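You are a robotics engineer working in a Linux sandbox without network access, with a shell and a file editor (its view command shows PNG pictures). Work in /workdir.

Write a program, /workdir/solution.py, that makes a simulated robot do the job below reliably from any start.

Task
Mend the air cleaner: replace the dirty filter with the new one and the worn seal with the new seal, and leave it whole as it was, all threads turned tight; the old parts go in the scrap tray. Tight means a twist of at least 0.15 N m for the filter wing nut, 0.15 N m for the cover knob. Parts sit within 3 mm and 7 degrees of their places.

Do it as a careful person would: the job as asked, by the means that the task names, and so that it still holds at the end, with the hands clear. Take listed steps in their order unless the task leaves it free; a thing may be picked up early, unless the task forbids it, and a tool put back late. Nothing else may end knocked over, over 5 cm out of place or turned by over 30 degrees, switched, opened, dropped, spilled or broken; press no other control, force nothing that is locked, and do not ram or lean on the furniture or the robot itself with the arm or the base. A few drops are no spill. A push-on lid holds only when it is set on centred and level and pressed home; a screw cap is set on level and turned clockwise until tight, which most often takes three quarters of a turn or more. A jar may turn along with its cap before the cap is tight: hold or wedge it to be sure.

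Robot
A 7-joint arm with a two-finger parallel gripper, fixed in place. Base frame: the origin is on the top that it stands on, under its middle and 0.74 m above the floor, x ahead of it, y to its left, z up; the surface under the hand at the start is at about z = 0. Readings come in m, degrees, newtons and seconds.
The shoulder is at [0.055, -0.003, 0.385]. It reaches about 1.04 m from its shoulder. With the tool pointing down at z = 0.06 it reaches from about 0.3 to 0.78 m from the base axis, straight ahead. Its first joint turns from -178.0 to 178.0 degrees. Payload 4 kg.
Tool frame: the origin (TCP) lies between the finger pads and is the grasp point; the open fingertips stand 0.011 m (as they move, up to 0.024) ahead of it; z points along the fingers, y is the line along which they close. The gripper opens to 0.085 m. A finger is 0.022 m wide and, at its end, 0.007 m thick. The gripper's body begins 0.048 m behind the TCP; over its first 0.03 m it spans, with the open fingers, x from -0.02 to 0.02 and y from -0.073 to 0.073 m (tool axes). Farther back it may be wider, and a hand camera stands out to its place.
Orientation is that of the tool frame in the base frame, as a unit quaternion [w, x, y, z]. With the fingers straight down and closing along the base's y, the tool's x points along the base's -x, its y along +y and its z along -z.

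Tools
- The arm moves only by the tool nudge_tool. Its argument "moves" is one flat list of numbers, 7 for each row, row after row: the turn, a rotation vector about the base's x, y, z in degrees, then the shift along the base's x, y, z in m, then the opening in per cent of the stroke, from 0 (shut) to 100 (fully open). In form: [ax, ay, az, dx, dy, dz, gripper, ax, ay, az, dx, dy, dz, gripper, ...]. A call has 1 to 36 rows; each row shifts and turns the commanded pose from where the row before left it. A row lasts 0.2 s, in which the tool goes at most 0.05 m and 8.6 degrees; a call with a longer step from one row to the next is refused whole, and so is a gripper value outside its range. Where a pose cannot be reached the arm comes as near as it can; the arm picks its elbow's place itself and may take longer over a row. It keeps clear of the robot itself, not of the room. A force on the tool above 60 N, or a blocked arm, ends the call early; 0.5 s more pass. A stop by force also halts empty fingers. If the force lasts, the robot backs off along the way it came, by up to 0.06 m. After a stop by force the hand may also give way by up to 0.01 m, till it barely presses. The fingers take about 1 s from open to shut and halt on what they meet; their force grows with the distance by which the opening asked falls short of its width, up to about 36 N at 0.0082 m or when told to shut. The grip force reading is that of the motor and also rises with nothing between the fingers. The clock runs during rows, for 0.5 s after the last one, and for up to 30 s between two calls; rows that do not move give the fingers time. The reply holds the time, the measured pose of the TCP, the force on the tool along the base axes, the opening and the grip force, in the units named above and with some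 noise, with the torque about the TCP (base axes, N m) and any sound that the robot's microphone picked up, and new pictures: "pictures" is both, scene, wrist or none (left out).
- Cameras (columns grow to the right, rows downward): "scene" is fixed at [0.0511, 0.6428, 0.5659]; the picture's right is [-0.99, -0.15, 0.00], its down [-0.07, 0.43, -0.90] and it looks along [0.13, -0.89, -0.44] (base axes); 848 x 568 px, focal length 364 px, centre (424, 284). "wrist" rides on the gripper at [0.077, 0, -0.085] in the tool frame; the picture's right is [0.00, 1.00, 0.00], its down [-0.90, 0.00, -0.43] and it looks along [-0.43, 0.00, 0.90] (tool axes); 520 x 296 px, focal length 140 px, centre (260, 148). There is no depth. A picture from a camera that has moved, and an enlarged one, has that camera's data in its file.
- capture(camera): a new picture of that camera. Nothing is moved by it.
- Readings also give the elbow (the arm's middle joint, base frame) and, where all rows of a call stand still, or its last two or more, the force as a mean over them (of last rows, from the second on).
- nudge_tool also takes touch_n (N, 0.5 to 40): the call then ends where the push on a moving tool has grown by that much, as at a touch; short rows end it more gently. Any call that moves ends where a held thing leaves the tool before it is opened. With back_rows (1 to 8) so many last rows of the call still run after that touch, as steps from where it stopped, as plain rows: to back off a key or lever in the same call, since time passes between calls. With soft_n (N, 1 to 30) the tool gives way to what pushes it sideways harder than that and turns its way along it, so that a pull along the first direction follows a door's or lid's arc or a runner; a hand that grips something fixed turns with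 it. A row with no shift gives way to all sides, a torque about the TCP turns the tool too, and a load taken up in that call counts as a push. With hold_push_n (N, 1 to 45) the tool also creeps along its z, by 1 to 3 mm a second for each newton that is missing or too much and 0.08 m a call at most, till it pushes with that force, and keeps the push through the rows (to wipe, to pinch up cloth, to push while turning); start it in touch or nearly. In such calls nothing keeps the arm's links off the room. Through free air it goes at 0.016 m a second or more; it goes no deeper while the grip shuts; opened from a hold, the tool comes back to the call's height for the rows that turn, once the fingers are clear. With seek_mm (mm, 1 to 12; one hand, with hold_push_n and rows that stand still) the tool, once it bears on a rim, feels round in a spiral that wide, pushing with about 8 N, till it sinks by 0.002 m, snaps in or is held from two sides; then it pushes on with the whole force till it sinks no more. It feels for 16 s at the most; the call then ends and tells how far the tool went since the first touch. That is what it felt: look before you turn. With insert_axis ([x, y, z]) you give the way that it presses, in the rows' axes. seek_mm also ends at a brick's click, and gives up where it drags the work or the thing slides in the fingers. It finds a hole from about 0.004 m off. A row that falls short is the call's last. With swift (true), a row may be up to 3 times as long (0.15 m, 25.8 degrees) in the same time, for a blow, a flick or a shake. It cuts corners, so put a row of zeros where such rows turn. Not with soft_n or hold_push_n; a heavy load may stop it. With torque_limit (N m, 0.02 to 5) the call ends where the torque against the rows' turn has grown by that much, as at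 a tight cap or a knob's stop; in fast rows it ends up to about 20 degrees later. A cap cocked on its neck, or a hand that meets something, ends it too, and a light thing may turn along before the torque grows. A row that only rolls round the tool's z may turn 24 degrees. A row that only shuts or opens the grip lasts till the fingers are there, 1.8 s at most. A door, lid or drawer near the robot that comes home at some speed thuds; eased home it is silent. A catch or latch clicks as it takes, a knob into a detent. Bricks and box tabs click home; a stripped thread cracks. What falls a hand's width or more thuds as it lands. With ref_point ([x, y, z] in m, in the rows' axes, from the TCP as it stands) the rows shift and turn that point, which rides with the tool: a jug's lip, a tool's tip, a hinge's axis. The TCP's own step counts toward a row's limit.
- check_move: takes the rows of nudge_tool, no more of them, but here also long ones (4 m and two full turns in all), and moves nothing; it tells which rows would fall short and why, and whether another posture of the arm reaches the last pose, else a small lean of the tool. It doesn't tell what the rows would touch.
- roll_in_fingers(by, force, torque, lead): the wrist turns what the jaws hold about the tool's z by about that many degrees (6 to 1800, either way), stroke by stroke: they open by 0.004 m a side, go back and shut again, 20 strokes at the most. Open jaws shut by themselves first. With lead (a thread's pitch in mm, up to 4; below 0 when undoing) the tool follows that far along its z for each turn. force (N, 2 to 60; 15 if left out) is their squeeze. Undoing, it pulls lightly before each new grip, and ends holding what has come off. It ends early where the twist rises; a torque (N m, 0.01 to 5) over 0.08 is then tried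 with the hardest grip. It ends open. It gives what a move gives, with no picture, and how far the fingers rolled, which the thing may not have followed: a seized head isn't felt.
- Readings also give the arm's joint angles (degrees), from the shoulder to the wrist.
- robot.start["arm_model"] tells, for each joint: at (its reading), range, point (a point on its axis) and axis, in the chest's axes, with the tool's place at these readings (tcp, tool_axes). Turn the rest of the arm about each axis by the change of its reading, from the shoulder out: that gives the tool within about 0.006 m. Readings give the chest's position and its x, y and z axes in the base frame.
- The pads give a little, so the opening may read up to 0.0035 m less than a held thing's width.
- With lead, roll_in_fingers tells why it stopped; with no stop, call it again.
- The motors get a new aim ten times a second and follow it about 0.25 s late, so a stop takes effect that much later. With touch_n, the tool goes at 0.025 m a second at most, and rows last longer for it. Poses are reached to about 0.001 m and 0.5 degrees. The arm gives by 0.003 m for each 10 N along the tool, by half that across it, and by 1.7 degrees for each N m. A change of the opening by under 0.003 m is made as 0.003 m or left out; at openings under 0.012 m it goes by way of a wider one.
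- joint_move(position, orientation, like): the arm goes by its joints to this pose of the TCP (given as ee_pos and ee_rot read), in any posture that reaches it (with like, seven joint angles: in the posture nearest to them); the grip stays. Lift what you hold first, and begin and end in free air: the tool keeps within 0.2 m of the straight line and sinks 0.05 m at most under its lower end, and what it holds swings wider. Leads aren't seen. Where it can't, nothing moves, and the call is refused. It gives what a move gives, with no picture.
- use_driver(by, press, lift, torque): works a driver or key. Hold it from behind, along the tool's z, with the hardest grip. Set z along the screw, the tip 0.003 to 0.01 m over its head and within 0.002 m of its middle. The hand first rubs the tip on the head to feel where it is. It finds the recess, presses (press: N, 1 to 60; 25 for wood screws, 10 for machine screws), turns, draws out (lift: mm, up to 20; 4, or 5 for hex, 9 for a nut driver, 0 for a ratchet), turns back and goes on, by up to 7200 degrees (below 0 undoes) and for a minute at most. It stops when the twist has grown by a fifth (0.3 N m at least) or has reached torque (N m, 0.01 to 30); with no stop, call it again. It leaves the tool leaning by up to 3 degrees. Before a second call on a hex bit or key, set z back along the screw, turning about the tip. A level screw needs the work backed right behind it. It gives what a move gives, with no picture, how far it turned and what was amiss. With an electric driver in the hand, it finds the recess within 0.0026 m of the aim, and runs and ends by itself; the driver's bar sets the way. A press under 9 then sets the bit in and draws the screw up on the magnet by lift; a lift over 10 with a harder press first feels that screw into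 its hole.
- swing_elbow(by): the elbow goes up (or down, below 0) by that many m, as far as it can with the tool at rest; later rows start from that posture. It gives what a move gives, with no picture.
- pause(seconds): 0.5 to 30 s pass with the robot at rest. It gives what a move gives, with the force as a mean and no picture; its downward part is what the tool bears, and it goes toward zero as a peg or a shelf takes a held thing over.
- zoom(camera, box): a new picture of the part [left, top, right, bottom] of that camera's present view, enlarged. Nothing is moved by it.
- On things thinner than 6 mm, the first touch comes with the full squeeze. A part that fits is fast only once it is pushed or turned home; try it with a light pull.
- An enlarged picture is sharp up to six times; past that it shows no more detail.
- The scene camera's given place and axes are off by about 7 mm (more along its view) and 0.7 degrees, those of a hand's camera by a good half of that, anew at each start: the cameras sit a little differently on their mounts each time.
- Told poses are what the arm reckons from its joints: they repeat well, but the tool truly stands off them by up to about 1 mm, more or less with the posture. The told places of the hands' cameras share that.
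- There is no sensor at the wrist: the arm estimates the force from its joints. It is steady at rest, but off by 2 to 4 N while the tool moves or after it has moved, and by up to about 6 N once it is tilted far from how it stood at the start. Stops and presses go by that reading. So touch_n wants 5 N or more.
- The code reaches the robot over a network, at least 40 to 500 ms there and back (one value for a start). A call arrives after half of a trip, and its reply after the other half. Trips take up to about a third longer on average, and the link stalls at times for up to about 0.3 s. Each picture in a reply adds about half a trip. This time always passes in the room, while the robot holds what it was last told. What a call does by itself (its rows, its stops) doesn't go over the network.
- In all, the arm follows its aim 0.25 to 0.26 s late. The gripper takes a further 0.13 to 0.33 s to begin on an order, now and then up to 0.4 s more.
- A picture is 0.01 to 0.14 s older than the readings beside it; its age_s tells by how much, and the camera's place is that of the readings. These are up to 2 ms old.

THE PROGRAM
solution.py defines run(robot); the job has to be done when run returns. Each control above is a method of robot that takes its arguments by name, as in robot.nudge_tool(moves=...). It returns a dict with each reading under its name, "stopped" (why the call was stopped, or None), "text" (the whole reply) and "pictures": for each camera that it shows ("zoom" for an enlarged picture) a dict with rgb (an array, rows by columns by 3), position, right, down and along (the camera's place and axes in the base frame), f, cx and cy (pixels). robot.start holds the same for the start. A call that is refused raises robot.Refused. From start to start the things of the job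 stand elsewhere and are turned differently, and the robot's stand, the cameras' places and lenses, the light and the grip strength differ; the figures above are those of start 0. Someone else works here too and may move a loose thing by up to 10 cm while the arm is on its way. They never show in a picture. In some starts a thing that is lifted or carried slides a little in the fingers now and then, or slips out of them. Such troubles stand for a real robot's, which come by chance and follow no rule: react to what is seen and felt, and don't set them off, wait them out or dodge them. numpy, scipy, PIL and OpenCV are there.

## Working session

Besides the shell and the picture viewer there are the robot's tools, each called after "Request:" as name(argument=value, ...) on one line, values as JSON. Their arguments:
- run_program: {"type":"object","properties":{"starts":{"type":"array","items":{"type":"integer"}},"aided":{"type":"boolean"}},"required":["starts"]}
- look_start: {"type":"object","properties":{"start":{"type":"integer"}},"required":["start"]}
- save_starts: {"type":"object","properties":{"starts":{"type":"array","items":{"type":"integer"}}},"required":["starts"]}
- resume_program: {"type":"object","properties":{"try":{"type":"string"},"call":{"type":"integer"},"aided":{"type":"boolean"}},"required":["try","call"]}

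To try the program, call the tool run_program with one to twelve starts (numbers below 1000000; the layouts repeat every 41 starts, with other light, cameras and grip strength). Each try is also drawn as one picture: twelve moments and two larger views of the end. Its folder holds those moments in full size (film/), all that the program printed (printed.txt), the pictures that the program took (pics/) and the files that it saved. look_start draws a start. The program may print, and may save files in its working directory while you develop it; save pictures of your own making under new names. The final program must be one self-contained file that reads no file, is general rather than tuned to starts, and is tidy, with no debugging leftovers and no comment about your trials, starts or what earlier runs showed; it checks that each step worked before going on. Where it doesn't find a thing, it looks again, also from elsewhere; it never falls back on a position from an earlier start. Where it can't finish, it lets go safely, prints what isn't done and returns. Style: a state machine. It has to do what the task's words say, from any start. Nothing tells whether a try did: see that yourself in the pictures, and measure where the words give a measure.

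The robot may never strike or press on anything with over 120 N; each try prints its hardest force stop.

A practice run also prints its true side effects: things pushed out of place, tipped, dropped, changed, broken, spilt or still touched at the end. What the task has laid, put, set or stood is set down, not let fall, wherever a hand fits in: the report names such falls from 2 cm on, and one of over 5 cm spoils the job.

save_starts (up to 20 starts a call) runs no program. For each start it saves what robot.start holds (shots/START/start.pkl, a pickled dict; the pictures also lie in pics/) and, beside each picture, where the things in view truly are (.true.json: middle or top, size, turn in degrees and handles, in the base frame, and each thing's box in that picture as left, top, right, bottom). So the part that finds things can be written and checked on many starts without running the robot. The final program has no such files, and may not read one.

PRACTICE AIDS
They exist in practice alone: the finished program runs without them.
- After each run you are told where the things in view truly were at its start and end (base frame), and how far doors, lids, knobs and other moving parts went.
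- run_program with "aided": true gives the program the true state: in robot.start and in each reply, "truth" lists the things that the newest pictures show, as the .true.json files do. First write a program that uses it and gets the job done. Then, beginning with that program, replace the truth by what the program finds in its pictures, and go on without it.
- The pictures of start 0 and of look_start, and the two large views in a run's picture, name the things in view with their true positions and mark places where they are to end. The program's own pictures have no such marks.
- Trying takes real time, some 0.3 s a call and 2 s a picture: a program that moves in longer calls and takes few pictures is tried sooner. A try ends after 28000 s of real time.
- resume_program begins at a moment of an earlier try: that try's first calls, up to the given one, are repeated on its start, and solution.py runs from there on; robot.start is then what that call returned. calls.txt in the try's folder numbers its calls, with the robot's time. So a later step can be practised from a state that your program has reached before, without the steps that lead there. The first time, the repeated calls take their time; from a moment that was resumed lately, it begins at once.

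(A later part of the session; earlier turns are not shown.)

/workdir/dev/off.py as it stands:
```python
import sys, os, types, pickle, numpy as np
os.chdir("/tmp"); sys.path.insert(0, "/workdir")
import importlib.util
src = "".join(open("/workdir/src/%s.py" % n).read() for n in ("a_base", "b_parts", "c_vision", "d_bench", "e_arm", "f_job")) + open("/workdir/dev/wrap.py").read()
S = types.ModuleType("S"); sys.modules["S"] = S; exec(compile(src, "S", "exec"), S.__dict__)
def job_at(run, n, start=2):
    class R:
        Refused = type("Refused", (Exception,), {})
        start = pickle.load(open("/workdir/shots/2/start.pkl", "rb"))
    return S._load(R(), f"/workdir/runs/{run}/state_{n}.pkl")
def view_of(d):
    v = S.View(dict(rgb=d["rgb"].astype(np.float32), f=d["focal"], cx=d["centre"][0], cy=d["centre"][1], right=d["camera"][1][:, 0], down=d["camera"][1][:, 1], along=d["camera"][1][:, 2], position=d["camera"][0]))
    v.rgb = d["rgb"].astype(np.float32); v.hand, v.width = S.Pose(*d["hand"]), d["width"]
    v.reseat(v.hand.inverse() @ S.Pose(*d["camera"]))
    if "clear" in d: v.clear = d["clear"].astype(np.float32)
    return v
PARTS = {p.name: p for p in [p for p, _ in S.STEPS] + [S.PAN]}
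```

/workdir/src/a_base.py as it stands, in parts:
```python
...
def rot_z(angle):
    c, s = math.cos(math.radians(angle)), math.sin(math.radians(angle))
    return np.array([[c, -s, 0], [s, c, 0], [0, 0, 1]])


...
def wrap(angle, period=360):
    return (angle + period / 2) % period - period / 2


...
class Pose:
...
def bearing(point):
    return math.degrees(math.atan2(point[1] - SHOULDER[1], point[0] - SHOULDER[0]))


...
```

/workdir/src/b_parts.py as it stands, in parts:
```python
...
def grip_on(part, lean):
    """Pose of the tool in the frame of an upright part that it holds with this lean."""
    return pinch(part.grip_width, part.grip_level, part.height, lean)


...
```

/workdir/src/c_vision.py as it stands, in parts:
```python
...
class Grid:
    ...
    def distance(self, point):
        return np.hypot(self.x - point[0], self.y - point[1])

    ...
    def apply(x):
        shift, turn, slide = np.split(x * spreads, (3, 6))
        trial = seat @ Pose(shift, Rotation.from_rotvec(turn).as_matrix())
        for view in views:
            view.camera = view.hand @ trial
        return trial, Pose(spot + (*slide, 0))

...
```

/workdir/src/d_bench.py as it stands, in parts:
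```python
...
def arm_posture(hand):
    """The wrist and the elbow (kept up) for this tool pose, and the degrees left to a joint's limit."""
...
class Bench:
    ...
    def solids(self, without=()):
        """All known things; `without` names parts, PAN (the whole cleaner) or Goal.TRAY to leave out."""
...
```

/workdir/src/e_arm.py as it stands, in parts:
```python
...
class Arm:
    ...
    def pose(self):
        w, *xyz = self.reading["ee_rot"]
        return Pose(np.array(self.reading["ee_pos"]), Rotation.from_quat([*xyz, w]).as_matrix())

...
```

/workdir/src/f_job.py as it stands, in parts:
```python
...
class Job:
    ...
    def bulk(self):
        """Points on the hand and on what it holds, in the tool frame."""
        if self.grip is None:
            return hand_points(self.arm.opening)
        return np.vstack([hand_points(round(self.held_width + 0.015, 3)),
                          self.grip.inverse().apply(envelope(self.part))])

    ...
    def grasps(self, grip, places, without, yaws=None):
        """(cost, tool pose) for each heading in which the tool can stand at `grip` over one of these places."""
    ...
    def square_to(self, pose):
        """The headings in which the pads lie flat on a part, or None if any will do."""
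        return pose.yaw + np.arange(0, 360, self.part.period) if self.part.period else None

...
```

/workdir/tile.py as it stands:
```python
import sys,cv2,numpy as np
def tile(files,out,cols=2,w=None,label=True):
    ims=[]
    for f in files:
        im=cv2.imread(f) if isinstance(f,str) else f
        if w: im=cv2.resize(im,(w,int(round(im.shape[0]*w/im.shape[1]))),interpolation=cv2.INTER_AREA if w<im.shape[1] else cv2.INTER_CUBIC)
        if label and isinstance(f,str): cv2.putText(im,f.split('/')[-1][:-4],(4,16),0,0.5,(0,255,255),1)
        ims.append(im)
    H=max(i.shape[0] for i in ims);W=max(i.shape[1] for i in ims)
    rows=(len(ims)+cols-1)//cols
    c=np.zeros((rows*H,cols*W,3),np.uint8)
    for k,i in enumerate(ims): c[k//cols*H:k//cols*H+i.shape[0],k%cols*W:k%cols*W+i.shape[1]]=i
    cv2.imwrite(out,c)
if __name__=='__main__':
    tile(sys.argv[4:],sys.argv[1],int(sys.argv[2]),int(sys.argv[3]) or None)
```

```bash
cd /workdir && cat > /tmp/t2.py <<'EOF'
import sys; sys.path.insert(0, "/workdir/dev")
from off import *
job = job_at("045_start1", 472); b = job.bench; print(b.loose, b.stud, b.plate_yaw)
part = S.NUT; pose = b.loose[part]; job.arm.opening = 0.054
g = S.grip_on(part, 0)
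for yaw in job.square_to(pose):
    hand = S.Pose(pose.p, S.rot_z(yaw)) @ g
    print(yaw, S.arm_posture(hand)[2], S.wrap(yaw - S.bearing(pose.p)))
    for s in b.solids((part,)): print("   ", s.pose.p, s.top, s.radius, round(s.distance(hand.apply(job.bulk())).min(), 4))
print([round(c, 1) for c, h in job.grasps(g, [pose.p], (part,), job.square_to(pose))])
EOF
python /tmp/t2.py; python tile.py view/a.jpg 3 420 runs/045_start33/m0489*.jpg runs/045_start33/m0495*.jpg runs/045_start33/m0537*2.jpg runs/045_start34/m0216*.jpg runs/045_start4/m04[0-4]*.jpg runs/045_start24/m05[2-4]*.jpg; ls runs/045_start33/m0537* runs/045_start4/m04[0-4]*.jpg runs/045_start24/m05[2-4]*.jpg | tr '\n' ' '
```

```text
{dirty filter: Pose(p=array([ 0.24  , -0.2377,  0.004 ]), R=array([[ 0.9962, -0.0867,  0.    ],
       [ 0.0867,  0.9962,  0.    ],
       [ 0.    ,  0.    ,  1.    ]])), worn seal: Pose(p=array([ 0.2214, -0.1651,  0.004 ]), R=array([[ 0.986,  0.167,  0.   ],
       [-0.167,  0.986,  0.   ],
       [ 0.   ,  0.   ,  1.   ]])), wing nut: Pose(p=array([ 0.0939, -0.3961,  0.    ]), R=array([[ 0.0921,  0.9958,  0.    ],
       [-0.9958,  0.0921,  0.    ],
       [ 0.    ,  0.    ,  1.    ]])), cover: Pose(p=array([ 0.4208, -0.1809,  0.    ]), R=array([[ 1.    , -0.0049,  0.    ],
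       [ 0.0049,  1.    ,  0.    ],
       [ 0.    ,  0.    ,  1.    ]])), knob: Pose(p=array([ 0.0794, -0.5114,  0.    ]), R=array([[ 0.994 , -0.1098,  0.    ],
       [ 0.1098,  0.994 ,  0.    ],
       [ 0.    ,  0.    ,  1.    ]]))} [ 0.2205 -0.4358  0.    ] 123
-84.71798909986845 26.896189792260728 0.3858211078708109
    [0.0225 0.0425 0.    ] 0.1 0.0 0.2148
    [0.06  0.    0.385] 0.3 0.055 0.2875
    [-0.05  0.17  0.  ] 0.3 0.04 0.4867
    [ 0.24   -0.2377  0.028 ] 0.052000000000000005 0.029000000000000022 0.125
    [ 0.2214 -0.1651  0.009 ] 0.014 0.023000000000000003 0.199
    [ 0.4208 -0.1809  0.049 ] 0.098 0.049500000000000016 0.2684
    [ 0.0794 -0.5114  0.0115] 0.023 0.01600000000000002 0.0834
    [ 0.2205 -0.4358  0.    ] 0.04 0.023 0.0506
    [ 0.2205 -0.4358  0.    ] 0.088 0.029 0.0295
    [ 0.2205 -0.4358  0.    ] 0.015 0.005 -0.0063
    [ 0.2205 -0.4358  0.    ] 0.03 0.053 0.0288
    [ 0.2205 -0.4358  0.    ] 0.04 0.053 0.0226
    [ 0.2205 -0.4358  0.    ] 0.05 0.0135 0.052
    [ 0.2205 -0.4358  0.    ] 0.137 0.006 0.0525
    [ 0.222 -0.19   0.   ] 0.004 0.0 0.0961
    [ 0.222 -0.19   0.   ] 0.03 0.0 0.0894
95.28201090013155 26.896189792260728 -179.6141788921292
    [0.0225 0.0425 0.    ] 0.1 0.0 0.17
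    [0.06  0.    0.385] 0.3 0.055 0.2425
    [-0.05  0.17  0.  ] 0.3 0.04 0.4422
    [ 0.24   -0.2377  0.028 ] 0.052000000000000005 0.029000000000000022 0.125
    [ 0.2214 -0.1651  0.009 ] 0.014 0.023000000000000003 0.1799
    [ 0.4208 -0.1809  0.049 ] 0.098 0.049500000000000016 0.2684
    [ 0.0794 -0.5114  0.0115] 0.023 0.01600000000000002 0.0834
    [ 0.2205 -0.4358  0.    ] 0.04 0.023 0.0506
    [ 0.2205 -0.4358  0.    ] 0.088 0.029 0.0295
    [ 0.2205 -0.4358  0.    ] 0.015 0.005 -0.0063
    [ 0.2205 -0.4358  0.    ] 0.03 0.053 0.0288
    [ 0.2205 -0.4358  0.    ] 0.04 0.053 0.0226
    [ 0.2205 -0.4358  0.    ] 0.05 0.0135 0.052
    [ 0.2205 -0.4358  0.    ] 0.137 0.006 0.0525
    [ 0.222 -0.19   0.   ] 0.004 0.0 0.0961
    [ 0.222 -0.19   0.   ] 0.03 0.0 0.0894
[np.float64(108.7), np.float64(110.2)]
runs/045_start24/m0523_4.jpg runs/045_start24/m0532_5.jpg runs/045_start24/m0532_6.jpg runs/045_start24/m0535_7.jpg runs/045_start24/m0542_8.jpg runs/045_start33/m0537_2.jpg runs/045_start33/m0537_3.jpg runs/045_start33/m0537_4.jpg runs/045_start33/m0537_5.jpg runs/045_start4/m0401_7.jpg runs/045_start4/m0407_8.jpg runs/045_start4/m0433_9.jpg runs/045_start4/m0440_0.jpg runs/045_start4/m0448_1.jpg 
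```

View /workdir/view/a.jpg

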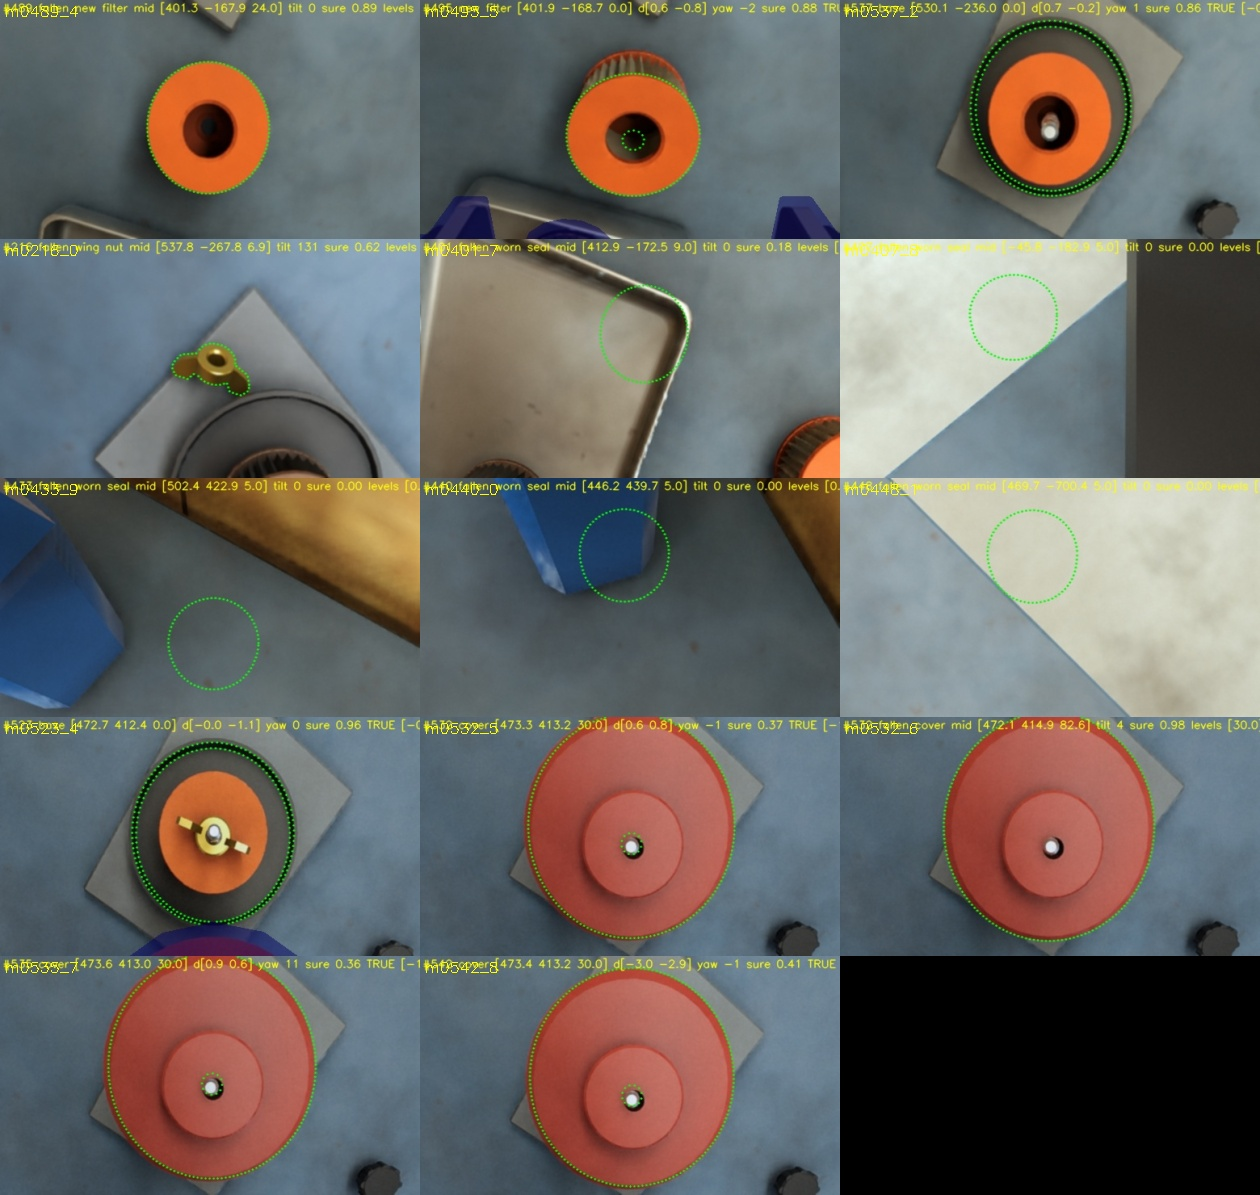

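```bash
cd /workdir && ls && cp -r src dev/src_v3 && wc -l src/* && cat src/a_base.py src/b_parts.py
```

```text
build.sh
dev
layouts.txt
lg.sh
ov.sh
pics
runs
shots
solution.py
src
start0
tile.py
view
  145 src/a_base.py
  119 src/b_parts.py
  394 src/c_vision.py
  215 src/d_bench.py
  189 src/e_arm.py
  780 src/f_job.py
 1842 total
"""Service the air cleaner: swap its filter and seal, then close it up tight.

Lengths are in metres, angles in degrees, poses in the robot's base frame.  A part's own frame has
its origin in the middle of its underside and z along its bore.
"""
import contextlib
import copy
import dataclasses
import functools
import itertools
import math
from enum import Enum, auto

import cv2
import numpy as np
from scipy import ndimage
from scipy.optimize import least_squares
from scipy.spatial.transform import Rotation

UP = np.array([0.0, 0.0, 1.0])


class Setback(Exception):
    """A step did not work out; the state machine may try it again."""


# ---------------------------------------------------------------------------------------------
# Geometry
# ---------------------------------------------------------------------------------------------

def rot_z(angle):
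    c, s = math.cos(math.radians(angle)), math.sin(math.radians(angle))
    return np.array([[c, -s, 0], [s, c, 0], [0, 0, 1]])


def rot_y(angle):
    c, s = math.cos(math.radians(angle)), math.sin(math.radians(angle))
    return np.array([[c, 0, s], [0, 1, 0], [-s, 0, c]])


def wrap(angle, period=360):
    return (angle + period / 2) % period - period / 2


def at_height(point, z):
    return np.array([point[0], point[1], z])


def apart(a, b):
    """Horizontal distance."""
    return math.hypot(a[0] - b[0], a[1] - b[1])


def circle(radius, z, count=64):
    angle = np.arange(count) * 2 * np.pi / count
    return np.stack([radius * np.cos(angle), radius * np.sin(angle), np.full(count, z)], 1)


def lathe(*profile):
    """Corner points of a convex solid of revolution with these (radius, z) rings."""
    return np.vstack([circle(radius, z) for radius, z in profile])


def box(xs, ys, zs):
    return np.array(list(itertools.product(xs, ys, zs)), float)


@dataclasses.dataclass
class Pose:
    p: np.ndarray
    R: np.ndarray = dataclasses.field(default_factory=lambda: np.eye(3))

    def __matmul__(self, other):
        return Pose(self.p + self.R @ other.p, self.R @ other.R)

    def inverse(self):
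        return Pose(-self.R.T @ self.p, self.R.T)

    def apply(self, points):
        return points @ self.R.T + self.p

    def moved(self, shift):
        return Pose(self.p + shift, self.R)

    @property
    def yaw(self):
        """Heading of the x axis, read off the y axis so that it holds at any lean."""
        side = np.cross(UP, self.R[:, 0]) @ self.R[:, 1]
        y = self.R[:, 1] * (1 if side >= 0 else -1)
        return math.degrees(math.atan2(-y[0], y[1]))

    @property
    def tilt(self):
        return math.degrees(math.acos(np.clip(self.R[2, 2], -1, 1)))


# ---------------------------------------------------------------------------------------------
# The robot's build
# ---------------------------------------------------------------------------------------------

SHOULDER = np.array([0.06, 0.0, 0.385])
UPPER_ARM, FOREARM, WRIST_TO_TCP = 0.4208, 0.3143, 0.3095
STROKE = 0.085
PAD_HALF_WIDTH, PAD_LENGTH = 0.011, 0.0375


def tool_axes(yaw, lean=0.0):
    """Fingers down with the camera towards `yaw`; a lean swings them that way, the camera up."""
    return rot_z(yaw) @ rot_y(-lean) @ np.diag([1.0, -1.0, -1.0])


def lean_of(pose):
    return math.degrees(math.atan2(pose.R[2, 0], -pose.R[2, 2]))


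def bearing(point):
    return math.degrees(math.atan2(point[1] - SHOULDER[1], point[0] - SHOULDER[0]))


def polar(angle, radius, z):
    return at_height(SHOULDER, z) + rot_z(angle)[:, 0] * radius


def fingertip(width):
    """How far the fingertips stand ahead of the TCP at this opening."""
    return math.sqrt(0.0575 ** 2 - (0.037 - (STROKE - width) / 2) ** 2) - 0.033


def finger_boxes(width):
    """The fingers and the front of the gripper as (xs, ys, zs) ranges in the tool frame."""
    half, tip = width / 2, fingertip(width)
    boxes = [((-0.02, 0.02), (-0.05, 0.05), (-0.07, -0.048)),
             ((-0.036, 0.036), (-0.045, 0.045), (-0.11, -0.075))]
    for side in (1, -1):
        boxes += [((-0.011, 0.011), (side * half, side * (half + 0.008)), (tip - PAD_LENGTH, tip)),
                  ((-0.014, 0.014), (side * half, side * (half + 0.02)), (tip - 0.05, tip - 0.02)),
                  ((-0.019, 0.019), (side * (half + 0.002), side * (half + 0.03)), (-0.07, tip - 0.045)),
                  ((-0.02, 0.02), (side * 0.03, side * 0.073), (-0.095, -0.05))]
    return boxes


WRIST_BOXES = [((0.04, 0.10), (-0.02, 0.02), (-0.125, -0.085)),
               ((-0.055, -0.035), (-0.02, 0.02), (-0.125, -0.087)),
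               ((0.0, 0.08), (-0.046, 0.046), (-0.175, -0.145)),
               ((-0.042, 0.042), (-0.042, 0.042), (-0.35, -0.11))]


# ---------------------------------------------------------------------------------------------
# The parts
# ---------------------------------------------------------------------------------------------

@dataclasses.dataclass(frozen=True, eq=False)
class Part:
    name: str
    radius: float
    height: float
    pieces: tuple              # convex solids that make up its outline
    rings: tuple               # other sharp circles: (radius, z, +1 if the tint is higher inside)
    tint: tuple                # weights of red, green and blue that set it off from its background
    hue: tuple                 # ranges of ln(R/G) and of ln(G/B) on it
    patch: tuple               # (inner radius, outer radius, z) of the ring that shows this hue
    seat: float = 0.0          # height of its underside when fitted
    grip_width: float = 0.0
    grip_level: float = 0.0    # how far above its underside the fingertips end
    squeeze: float = 0.0       # the opening to ask for when holding it
    leans: tuple = (0,)        # leans of the hand that can work it on the stud, best first
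    lead: float = 0.0          # pitch of its thread
    free_run: float = 0.0      # how far above its seat it rests before its thread or push fit takes
    period: float = 0.0        # the turn after which it looks the same, 0 if round
    tilts: tuple = (90,)       # tilts at which it can lie once it has fallen over
    shiny: bool = False        # its brightness varies too much to go by
    dark: bool = False


def knob_ribs():
    rib = np.vstack([box((0.013,), (-0.003, 0.003), (0.0102, 0.0218)),
                     box((0.0163,), (-0.0013, 0.0013), (0.0102, 0.0218))])
    return tuple(rib @ rot_z(angle).T for angle in np.arange(22.5, 360, 45))


def nut_wings():
    wing = np.array([(x, y, z) for y in (-0.0017, 0.0017) for x, z in
                     ((0.007, 0.002), (0.0095, 0.002), (0.0175, 0.006), (0.0205, 0.0125),
                      (0.018, 0.017), (0.0115, 0.017), (0.007, 0.009))])
    return wing, wing @ rot_z(180).T


def seal(name, tint, hue, squeeze):
    return Part(name, 0.023, 0.010, (lathe((0.023, 0), (0.023, 0.010)),), ((0.0133, 0.010, -1),),
                tint, hue, (0.014, 0.022, 0.008), seat=0.030, grip_width=0.046, grip_level=0.002,
                squeeze=squeeze, leans=(30, 40, 45, 50, 55, -30), free_run=0.015)


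def filter_element(name, hue, free_run=0.0):
    return Part(name, 0.029, 0.048, (lathe((0.029, 0.045), (0.029, 0.048)),), ((0.0047, 0.048, -1),),
                (1, 0, -1.2), hue, (0.008, 0.027, 0.048), seat=0.040, grip_width=0.058,
                grip_level=0.034, leans=(0, 15, 25, 35, 45, -20), free_run=free_run)


TAN = ((0.10, 0.55), (0.15, 0.70))
NEW_SEAL = seal("new seal", (-1, 1.5, -0.5), ((-2.5, -0.25), (0.08, 1.2)), squeeze=0.041)
WORN_SEAL = seal("worn seal", (1, 0, -1.3), TAN, squeeze=0.035)
NEW_FILTER = filter_element("new filter", ((0.40, 1.5), (0.30, 2.5)), free_run=NEW_SEAL.free_run)
DIRTY_FILTER = filter_element("dirty filter", TAN)
NUT = Part("wing nut", 0.020, 0.017,
           (lathe((0.0095, 0), (0.0095, 0.0078), (0.0083, 0.009)), *nut_wings()), (),
           (-1, 2, -1), ((-0.05, 0.55), (0.2, 3.0)), (0.005, 0.010, 0.008), seat=0.088,
           grip_width=0.019, grip_level=0.0017, lead=0.00125, free_run=0.007, period=180,
           tilts=(90, 131, 180), shiny=True)
COVER = Part("cover", 0.0495, 0.098,
             (lathe((0.0497, 0.002), (0.046, 0.080), (0.042, 0.084)),
              lathe((0.020, 0.084), (0.020, 0.097), (0.019, 0.098))), ((0.004, 0.098, -1),),
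             (1, -0.7, -0.3), ((0.45, 2.5), (-0.3, 0.55)), (0.026, 0.042, 0.07), seat=0.030,
             grip_width=0.040, grip_level=0.0862)
KNOB = Part("knob", 0.016, 0.023,
            (lathe((0.011, 0), (0.011, 0.0093)), lathe((0.0146, 0.0093), (0.0146, 0.022), (0.0137, 0.023)),
             *knob_ribs()), (),
            (-0.5, -0.25, -0.25), ((-0.20, 0.30), (-0.20, 0.35)), (0.0, 0.013, 0.020), seat=0.128,
            grip_width=0.030, grip_level=0.008, lead=0.001, free_run=0.0065, period=45,
            tilts=(67, 90, 180), dark=True)
PAN = Part("base", 0.053, 0.040, (), ((0.050, 0.030, 1), (0.051, 0.040, -1)),
           (0.33, 0.33, 0.33), ((-0.20, 0.35), (-0.20, 0.40)), (0.025, 0.058, 0.030))

STUD_TIP, SPIGOT_TOP, SPIGOT_RADIUS = 0.137, 0.05, 0.0135
PLATE_SIZE, PLATE_RADIUS, PLATE_HEIGHT = np.array([0.16, 0.12]), 0.10, 0.015
COVER_SHOULDER = 0.084
TRAY_SIZE, TRAY_HEIGHT, TRAY_WALL, TRAY_FLOOR = np.array([0.19, 0.14]), 0.03, 0.01, 0.004


@functools.cache
def pinch(width, low, high, lean):
    """The tool pose that centres the pads on the z axis between two heights, fingertips at the lower."""
    axes, tip = tool_axes(0, lean), fingertip(width)
    pad = box(np.linspace(-PAD_HALF_WIDTH, PAD_HALF_WIDTH, 23), (0,),
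              np.linspace(tip - PAD_LENGTH, tip, 38)) @ axes.T
    level = low - pad[:, 2].min()
    return Pose(np.array([-pad[pad[:, 2] + level <= max(high, low + 0.005), 0].mean(), 0, level]), axes)


def grip_on(part, lean):
    """Pose of the tool in the frame of an upright part that it holds with this lean."""
    return pinch(part.grip_width, part.grip_level, part.height, lean)


def waist(part):
    """The point of a part about which it is gripped."""
    return UP * (part.grip_level + part.height) / 2


def envelope(part):
    return lathe((part.radius, 0), (part.radius, part.height))[::4]


def whole(part):
    """The part with an outline that holds from any side."""
    pieces = (lathe((part.radius, 0), (part.radius, part.height)),) if len(part.pieces) == 1 else part.pieces
    return dataclasses.replace(part, pieces=pieces, rings=())


def resting(part, place, heading, tilt):
    """The pose of a part that lies on this place with its top tilted towards `heading`."""
    axes = rot_z(heading) @ rot_y(tilt) @ rot_z(90)
    lowest = (np.vstack(whole(part).pieces) @ axes[2]).min()
    return Pose(place - at_height(axes[:, 2] * part.height / 2, lowest), axes)
```

```bash
cd /workdir && cat src/c_vision.py
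```

```text
# ---------------------------------------------------------------------------------------------
# Seeing
# ---------------------------------------------------------------------------------------------

def sample(image, pixels):
    """Interpolate an image at an array of (column, row) places; zero outside it."""
    pixels = (pixels - 0.5).astype(np.float32)
    return cv2.remap(image, pixels[..., 0], pixels[..., 1], cv2.INTER_LINEAR)


def ramp(value, low, high):
    return np.clip((value - low) / (high - low), 0, 1)


def band(value, limits, soft=0.06):
    return ramp(value, limits[0] - soft, limits[0] + soft) * ramp(value, limits[1] + soft, limits[1] - soft)


def told_camera(picture):
    axes = np.stack([picture["right"], picture["down"], picture["along"]], 1)
    return Pose(np.array(picture["position"]), Rotation.from_matrix(axes).as_matrix())


class View:
    """A picture with its camera.  A wrist view also knows the hand and which pixels that hides."""

    def __init__(self, picture, hand=None, seat=None, width=None):
        self.rgb = cv2.GaussianBlur(picture["rgb"].astype(np.float32), (0, 0), 0.7)
        self.focal, self.centre = picture["f"], np.array([picture["cx"], picture["cy"]])
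        self.camera, self.hand, self.width = told_camera(picture), hand, width
        self.clear = np.ones(self.rgb.shape[:2], np.float32)
        logs = np.log(self.rgb + 6)
        self.light = logs.mean(-1)
        self.red_green, self.green_blue = logs[..., 0] - logs[..., 1], logs[..., 1] - logs[..., 2]
        if hand is not None:
            self.reseat(seat)

    def reseat(self, seat):
        """Put the camera at this pose on the hand, and hide nothing but the hand."""
        self.camera = self.hand @ seat
        self.clear[:] = 1
        for ranges in finger_boxes(self.width):
            self.hide(self.hand.apply(box(*ranges)))

    def hide(self, points):
        corners = cv2.convexHull(np.clip(self.project(points), -3000, 3000).astype(np.int32))
        cv2.fillConvexPoly(self.clear, corners, 0)
        cv2.polylines(self.clear, [corners], True, 0, 5)

    def without(self, solids):
        """This view with these things hidden."""
        view = copy.copy(self)
        view.clear = self.clear.copy()
        for solid in solids:
            if solid.top < self.camera.p[2] - 0.02:
                view.hide(solid.corners(0.002))
        return view

    def project(self, points):
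        local = (points - self.camera.p) @ self.camera.R
        return self.centre + self.focal * local[..., :2] / np.maximum(local[..., 2:], 1e-3)

    def pixel_size(self, point):
        return max((point - self.camera.p) @ self.camera.R[:, 2], 0.02) / self.focal

    def tinted(self, part):
        tint = self.rgb @ np.float32(part.tint)
        return tint * 300 / (self.rgb.sum(-1) + 18) if part.shiny else tint

    def coloured_like(self, part):
        hue = band(self.red_green, part.hue[0]) * band(self.green_blue, part.hue[1])
        return np.maximum(hue, ramp(self.rgb[..., :2].min(-1), 205, 230) * part.shiny).astype(np.float32)

    def dark(self):
        return ramp(self.light - np.median(self.light), -0.3, -0.6)

    def bench_top(self):
        """How much each pixel looks like the bare bench, the bluest broad surface within reach."""
        blue = cv2.GaussianBlur(-self.red_green - self.green_blue, (0, 0), 0.8)
        spots = self.project(np.array([[polar(angle, radius, 0) for angle in range(-110, 111, 2)]
                                       for radius in np.arange(0.2, 0.85, 0.02)]))
        seen = sample(self.clear, spots) > 0.99
        if seen.sum() < 50:
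            return np.zeros_like(blue)
        blues, lights = sample(blue, spots)[seen], sample(self.light, spots)[seen]
        level = np.median(blues[blues > np.percentile(blues, 92) - 0.12])
        light = np.median(lights[blues > level - 0.1])
        return (band(blue - level, (-0.16, 0.3), 0.04) * ramp(self.light - light, 0.65, 0.5)
                * self.clear).astype(np.float32)


class Grid:
    """Square cells over a stretch of the bench; arrays on it are indexed [y, x]."""

    def __init__(self, middle, half, step):
        self.step = step
        self.xs, self.ys = (m + np.arange(-h, h + step / 2, step) for m, h in
                            zip(middle[:2], np.broadcast_to(half, 2)))
        self.x, self.y = np.meshgrid(self.xs, self.ys)

    def points(self, z=0.0):
        return np.stack([self.x, self.y, np.full(self.x.shape, z)], -1)

    def distance(self, point):
        return np.hypot(self.x - point[0], self.y - point[1])

    def pixels(self, points):
        return (points[..., :2] - (self.xs[0], self.ys[0])) / self.step + 0.5

    def best(self, score):
        cell = np.unravel_index(np.argmax(score), score.shape)
        return np.array([self.x[cell], self.y[cell], 0.0]), float(score[cell])


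def mean_over(kernel, values, valid):
    """Mean of the valid values under a kernel at every cell, and the share that was valid."""
    kernel = kernel.astype(np.float32) / kernel.sum()
    share = cv2.filter2D(valid, -1, kernel, borderType=cv2.BORDER_CONSTANT)
    total = cv2.filter2D(values * valid, -1, kernel, borderType=cv2.BORDER_CONSTANT)
    return total / np.maximum(share, 0.05), share


def contrast(view, likeness, part, grid, support):
    """For each cell, how much more alike the pixels on a part there are than those around; NaN where unseen."""
    inner, outer, z = part.patch
    margin = PLATE_RADIUS if part is PAN else part.radius * 1.1
    reach = Grid((0, 0), math.ceil(margin * 1.5 / grid.step) * grid.step, grid.step).distance((0, 0))
    pixels = view.project(grid.points(support + z))
    colour, valid = sample(likeness, pixels), sample(view.clear, pixels)
    inside, share = mean_over((reach >= inner) & (reach <= outer), colour, valid)
    around, _ = mean_over((reach >= margin) & (reach <= margin * 1.5), colour, valid)
    return np.where(share > 0.6, inside - around, np.nan)


def agreed(scores):
    """Per cell the mean of the two best views, so that a hidden view does no harm."""
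    ranked = -np.sort(-np.array(scores), axis=0)
    best = np.nan_to_num(ranked[0], nan=-1.0)
    if len(scores) == 1:
        return best
    return (best + np.where(np.isnan(ranked[1]), 0.6 * best, ranked[1])) / 2


def outline(view, part, pose, spacing=5):
    """Points on the part's visible edges (own frame), with the picture direction of falling tint."""
    eye = pose.inverse().apply(view.camera.p)
    hulls, points, normals = [], [np.zeros((0, 3))], [np.zeros((0, 2))]
    for piece in part.pieces:
        pixels = view.project(pose.apply(piece))
        order = cv2.convexHull(pixels.astype(np.float32), returnPoints=False)[:, 0]
        hulls.append((piece[order], pixels[order]))

    def uncovered(found, skip=None):
        pixels = view.project(pose.apply(found))
        keep = np.ones(len(found), bool)
        for index, (_, hull) in enumerate(hulls):
            if index != skip:
                contour = hull.astype(np.float32)
                keep &= [cv2.pointPolygonTest(contour, tuple(map(float, p)), True) < -1.5 for p in pixels]
        return keep

    for index, (corners, pixels) in enumerate(hulls):
        sides = np.roll(pixels, -1, 0) - pixels
        lengths = np.linalg.norm(sides, axis=1) + 1e-9
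        ends = np.cumsum(lengths)
        along = np.arange(spacing / 2, ends[-1], spacing)
        side = np.searchsorted(ends, along)
        share = (1 - (ends[side] - along) / lengths[side])[:, None]
        found = corners[side] * (1 - share) + np.roll(corners, -1, 0)[side] * share
        normal = sides[side][:, ::-1] * (1, -1) / lengths[side][:, None]
        normal *= np.sign(np.sum((pixels[side] - pixels.mean(0)) * normal, 1))[:, None]
        keep = uncovered(found, index) if len(found) else np.zeros(0, bool)
        points.append(found[keep])
        normals.append(normal[keep])
    for radius, z, sign in part.rings:
        count = int(np.clip(2 * np.pi * radius / view.pixel_size(pose.p) / spacing, 12, 120))
        found = circle(radius, z, count)
        pixels = view.project(pose.apply(found))
        normal = (np.roll(pixels, -1, 0) - np.roll(pixels, 1, 0))[:, ::-1] * (1, -1)
        normal *= sign * np.sign(np.sum((pixels - pixels.mean(0)) * normal, 1))[:, None]
        normal /= np.linalg.norm(normal, axis=1, keepdims=True) + 1e-9
        # A bore's wall shows only where it faces the camera, its dark depth only where it does not.
        facing = np.sum((found - eye)[:, :2] * found[:, :2], 1) / radius / abs(eye[2] - z)
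        keep = facing > 0.05 if part is PAN else (facing < 0.05) | (radius < 0.01)
        points.append(found[keep])
        normals.append(normal[keep])
    points, normals = np.vstack(points), np.vstack(normals)
    if len(points):
        keep = sample(view.clear, view.project(pose.apply(points))[None])[0] > 0.99
        points, normals = points[keep], normals[keep]
    return points, normals


def trace(view, part, pose, reach):
    """Find the picture's edges within `reach` (m) of the part's outline.

    Returns the model points, the pixels found for them, their normals and which ones are sharp.
    """
    points, normals = outline(view, part, pose)
    if not len(points):
        return points, normals, normals, np.zeros(0, bool)
    pixels = view.project(pose.apply(points))
    span = max(2.0, reach / view.pixel_size(pose.apply(UP * part.height)))
    steps = np.arange(-span - 1, span + 1.01, 0.5)
    places = pixels[:, None] + normals[:, None] * steps[:, None]
    profile = sample(view.tinted(part), places)
    valid = sample(view.clear, places) > 0.99
    fall = (profile[:, :-4] - profile[:, 4:]) * (valid[:, :-4] & valid[:, 4:])
    steps = steps[2:-2]
    peak = np.clip(np.argmax(fall * (1 - 0.4 * (steps / span) ** 2), 1), 1, len(steps) - 2)
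    before, top, after = (fall[np.arange(len(peak)), peak + k] for k in (-1, 0, 1))
    offset = steps[peak] + 0.25 * np.clip((before - after) / np.minimum(before - 2 * top + after, -1e-6), -2, 2)
    sharp = (top > 3.5) & (top >= before) & (top >= after)
    return points, pixels + normals * offset[:, None], normals, sharp


def misfit(view, pose, traced):
    """Distances (mm) from the outline at this pose to the traced edges."""
    points, pixels, normals, sharp = traced
    error = np.sum((view.project(pose.apply(points)) - pixels) * normals, 1)
    return (error * view.pixel_size(pose.apply(points.mean(0))) * 1000)[sharp] if len(points) else error


def fit_outline(view, part, place, spreads, reach):
    """Adjust the numbers that `place` turns into a pose until the outline lies on the picture's edges.

    `spreads` says how far from zero each number is likely to be.  Returns the numbers and the share
    of the outline that the picture bears out.
    """
    spreads = np.array(spreads, float)
    scaled = np.zeros(len(spreads))
    for stage in (reach, reach / 2, reach / 4, 0.001, 0.001):
        traced = trace(view, part, place(scaled * spreads), stage)
        if traced[3].sum() < 10:
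            return scaled * spreads, 0.0
        scaled = least_squares(lambda x: np.r_[misfit(view, place(x * spreads), traced), 0.3 * x], scaled,
                               loss="cauchy", f_scale=max(0.25, stage * 200), max_nfev=25).x
    pose = place(scaled * spreads)
    traced = trace(view, part, pose, 0.002)
    close = abs(misfit(view, pose, traced)) < max(0.5, 700 * view.pixel_size(pose.p))
    return scaled * spreads, close.sum() / max(len(traced[3]), 25)


def best_overlay(view, part, poses, shifts):
    """The pose and the shift, of those given, that lay the outline best on the picture's edges."""
    step = np.linalg.norm(shifts[1] - shifts[0]) / view.pixel_size(poses[0].p)
    tint = cv2.GaussianBlur(view.tinted(part), (0, 0), max(0.8, 0.5 * step))
    fall = -np.dstack([cv2.Sobel(tint, -1, 1, 0), cv2.Sobel(tint, -1, 0, 1)]) / 8
    fall *= (view.clear / np.sqrt((fall ** 2).sum(-1) + (4 / max(2, step)) ** 2))[..., None]
    best = -1.0, poses[0], shifts[0]
    for pose in poses:
        points, normals = outline(view, part, pose, spacing=8)
        if len(points) >= 10:
            agreement = (sample(fall, view.project(pose.apply(points) + shifts[:, None])) * normals).sum(-1)
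            scores = (np.maximum(agreement, 0) ** 3).mean(1)
            if scores.max() > best[0]:
                best = scores.max(), pose, shifts[scores.argmax()]
    return best[1:]


def turns_of(part, pose):
    """The poses that a part which is not round could be in, turned about its own axis."""
    turns = np.arange(-part.period / 2, part.period / 2, 5) if part.period else [0]
    return [pose @ Pose(np.zeros(3), rot_z(turn)) for turn in turns]


def has_colour(view, part, pose):
    inner, outer, z = part.patch
    pixels = view.project(pose.apply(circle((inner + outer) / 2, z)))[None]
    seen = sample(view.clear, pixels)
    return (sample(view.coloured_like(part), pixels) * seen).sum() > 0.3 * seen.sum() > 0


def measure_standing(view, part, near, within):
    """Pose of a part that stands upright at the height of `near`, and how sure that is (0 to 1)."""
    step = max(0.001, within / 20)
    shifts = Grid((0, 0), within, step).points().reshape(-1, 3)
    guess, shift = best_overlay(view, part, turns_of(part, Pose(near)), shifts)

    def place(x):
        return Pose(near + shift + (x[0], x[1], 0), guess.R @ rot_z(x[2]))

    numbers, sure = fit_outline(view, part, place, (0.005, 0.005, 8), 0.002 + step)
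    return place(numbers), sure * has_colour(view, part, place(numbers))


def measure_fallen(view, part, places, within):
    """Pose of a part that lies anyhow near one of these places, and how sure that is (0 to 1)."""
    shape, step = whole(part), within / 20
    shifts = Grid((0, 0), within, step).points().reshape(-1, 3)
    middle = Pose(UP * part.height / 2)

    def fit(model, guess, freedom):
        def place(x):
            turn = rot_z(x[5]) @ guess.R @ Rotation.from_rotvec([*x[3:5], x[6]], degrees=True).as_matrix()
            return Pose((guess @ middle).p + (x[0], x[1], max(x[2], -0.001)), turn) @ middle.inverse()

        spreads = (0.005, 0.005, 0.008 * freedom, 15 * freedom, 15 * freedom, 15, 10)
        numbers, sure = fit_outline(view, model, place, spreads, 0.002 + step)
        return place(numbers), sure * has_colour(view, part, place(numbers)), model

    found = []
    for place in places:
        found.append((*measure_standing(view, part, place, within), part))
        for tilt in part.tilts:
            poses = [resting(part, place, heading, tilt) for heading in range(0, 360, 10)]
            guess, shift = best_overlay(view, shape, poses, shifts)
            found.append(fit(shape, guess.moved(shift), 0.001))
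    lying = max(found, key=lambda result: result[1])
    if lying[1] > 0.6:
        return lying[:2]
    propped = max((fit(model, pose, 1) for pose, _, model in found), key=lambda result: result[1])
    return (propped if propped[1] > lying[1] + 0.2 else lying)[:2]


def measure_held(view, part, expected, fresh):
    """Pose in the tool frame of the part between the pads, and how sure that is (0 to 1).

    One picture tells depth poorly, so only one thing is let vary at a time: a part may be a little off
    centre in a fresh grip, it may slide along the fingers, and it may, least likely, swing between them.
    """
    hand, pivot, model = view.hand, expected.apply(waist(part)), part
    if part.squeeze:
        squash = (1, min(1, view.width / part.grip_width), 1)
        model = dataclasses.replace(part, pieces=(part.pieces[0] * squash,))
    poses = [hand @ expected @ Pose(np.zeros(3), rot_z(turn)) for turn in range(-25, 26, 5) if part.period or not turn]

    def fit(axis, low, high, swing):
        slides = np.arange(low, high + 0.0005, 0.001)[:, None] * np.eye(3)[axis]
        guess, shift = best_overlay(view, model, poses, slides @ hand.R.T)

        def in_hand(x):
            slide = shift @ hand.R + x[0] * np.eye(3)[axis] + (0, x[1], 0)
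            return (Pose(pivot + slide, rot_y(x[2] * swing)) @ Pose(-pivot) @ hand.inverse() @ guess
                    @ Pose(np.zeros(3), rot_z(x[3] * bool(part.period))))

        numbers, sure = fit_outline(view, model, lambda x: hand @ in_hand(x), (0.003, 0.0005, 3, 8), 0.0025)
        return in_hand(numbers), sure * has_colour(view, part, hand @ in_hand(numbers))

    if fresh:
        held, sure = fit(0, -0.001, 0.001, False)
        if sure > 0.5 and np.linalg.norm(held.p - expected.p) < 0.0017:
            return held, sure
    slid = fit(2, -0.004, 0.012, False)
    if slid[1] > 0.5 or part.lead:
        return slid
    swung = fit(2, -0.004, 0.012, True)
    return swung if swung[1] > slid[1] + 0.2 else slid


def calibrate_seat(views, seat, spot):
    """Find the wrist camera's true seat, and the cover's place, from several views of the cover."""
    spreads = np.array([0.004] * 3 + [0.006] * 3 + [0.03] * 2)
    scaled = np.zeros(8)

    def apply(x):
        shift, turn, slide = np.split(x * spreads, (3, 6))
        trial = seat @ Pose(shift, Rotation.from_rotvec(turn).as_matrix())
        for view in views:
            view.camera = view.hand @ trial
        return trial, Pose(spot + (*slide, 0))

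    def errors(x, traced):
        pose = apply(x)[1]
        return np.concatenate([misfit(view, pose, edges) for view, edges in zip(views, traced)] + [x])

    for reach in (0.016, 0.008, 0.004, 0.0015, 0.001):
        traced = [trace(view, COVER, apply(scaled)[1], reach) for view in views]
        scaled = least_squares(errors, scaled, args=(traced,), loss="cauchy", f_scale=max(0.4, reach * 200)).x
    seat, pose = apply(scaled)
    sure = min(np.sum(abs(misfit(view, pose, edges)) < 0.6) / max(len(edges[3]), 25)
               for view, edges in zip(views, traced))
    return seat, pose.p, sure


def tray_match(views, grid, last=None):
    """Best (pose, score) for the tray: a patch of its size that is not bench, with bench around it."""
    pixels = [view.project(grid.points(TRAY_HEIGHT / 2)) for view in views]
    valid = sum(sample(view.clear, uv) for view, uv in zip(views, pixels))
    bench = sum(sample(view.bench_top(), uv) for view, uv in zip(views, pixels)) / np.maximum(valid, 1e-3)
    valid = np.minimum(valid, 1)
    cells = Grid((0, 0), math.ceil(0.16 / grid.step) * grid.step, grid.step).points()
    best = Pose(np.zeros(3)), -1.0
    for yaw in range(0, 180, 3):
        beyond = (abs((cells @ rot_z(yaw))[..., :2]) - TRAY_SIZE / 2).max(-1)
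        inside, share = mean_over(beyond < -0.004, bench, valid)
        around, rim = mean_over((beyond > 0.004) & (beyond < 0.03), bench, valid)
        moved = 0 if last is None else ramp(grid.distance(last), 0.015, 0.03)
        spot, score = grid.best(np.where((share > 0.45) & (rim > 0.35), around - inside - 0.15 * moved, -1))
        if score > best[1]:
            best = Pose(spot, rot_z(yaw)), score
    return best
```

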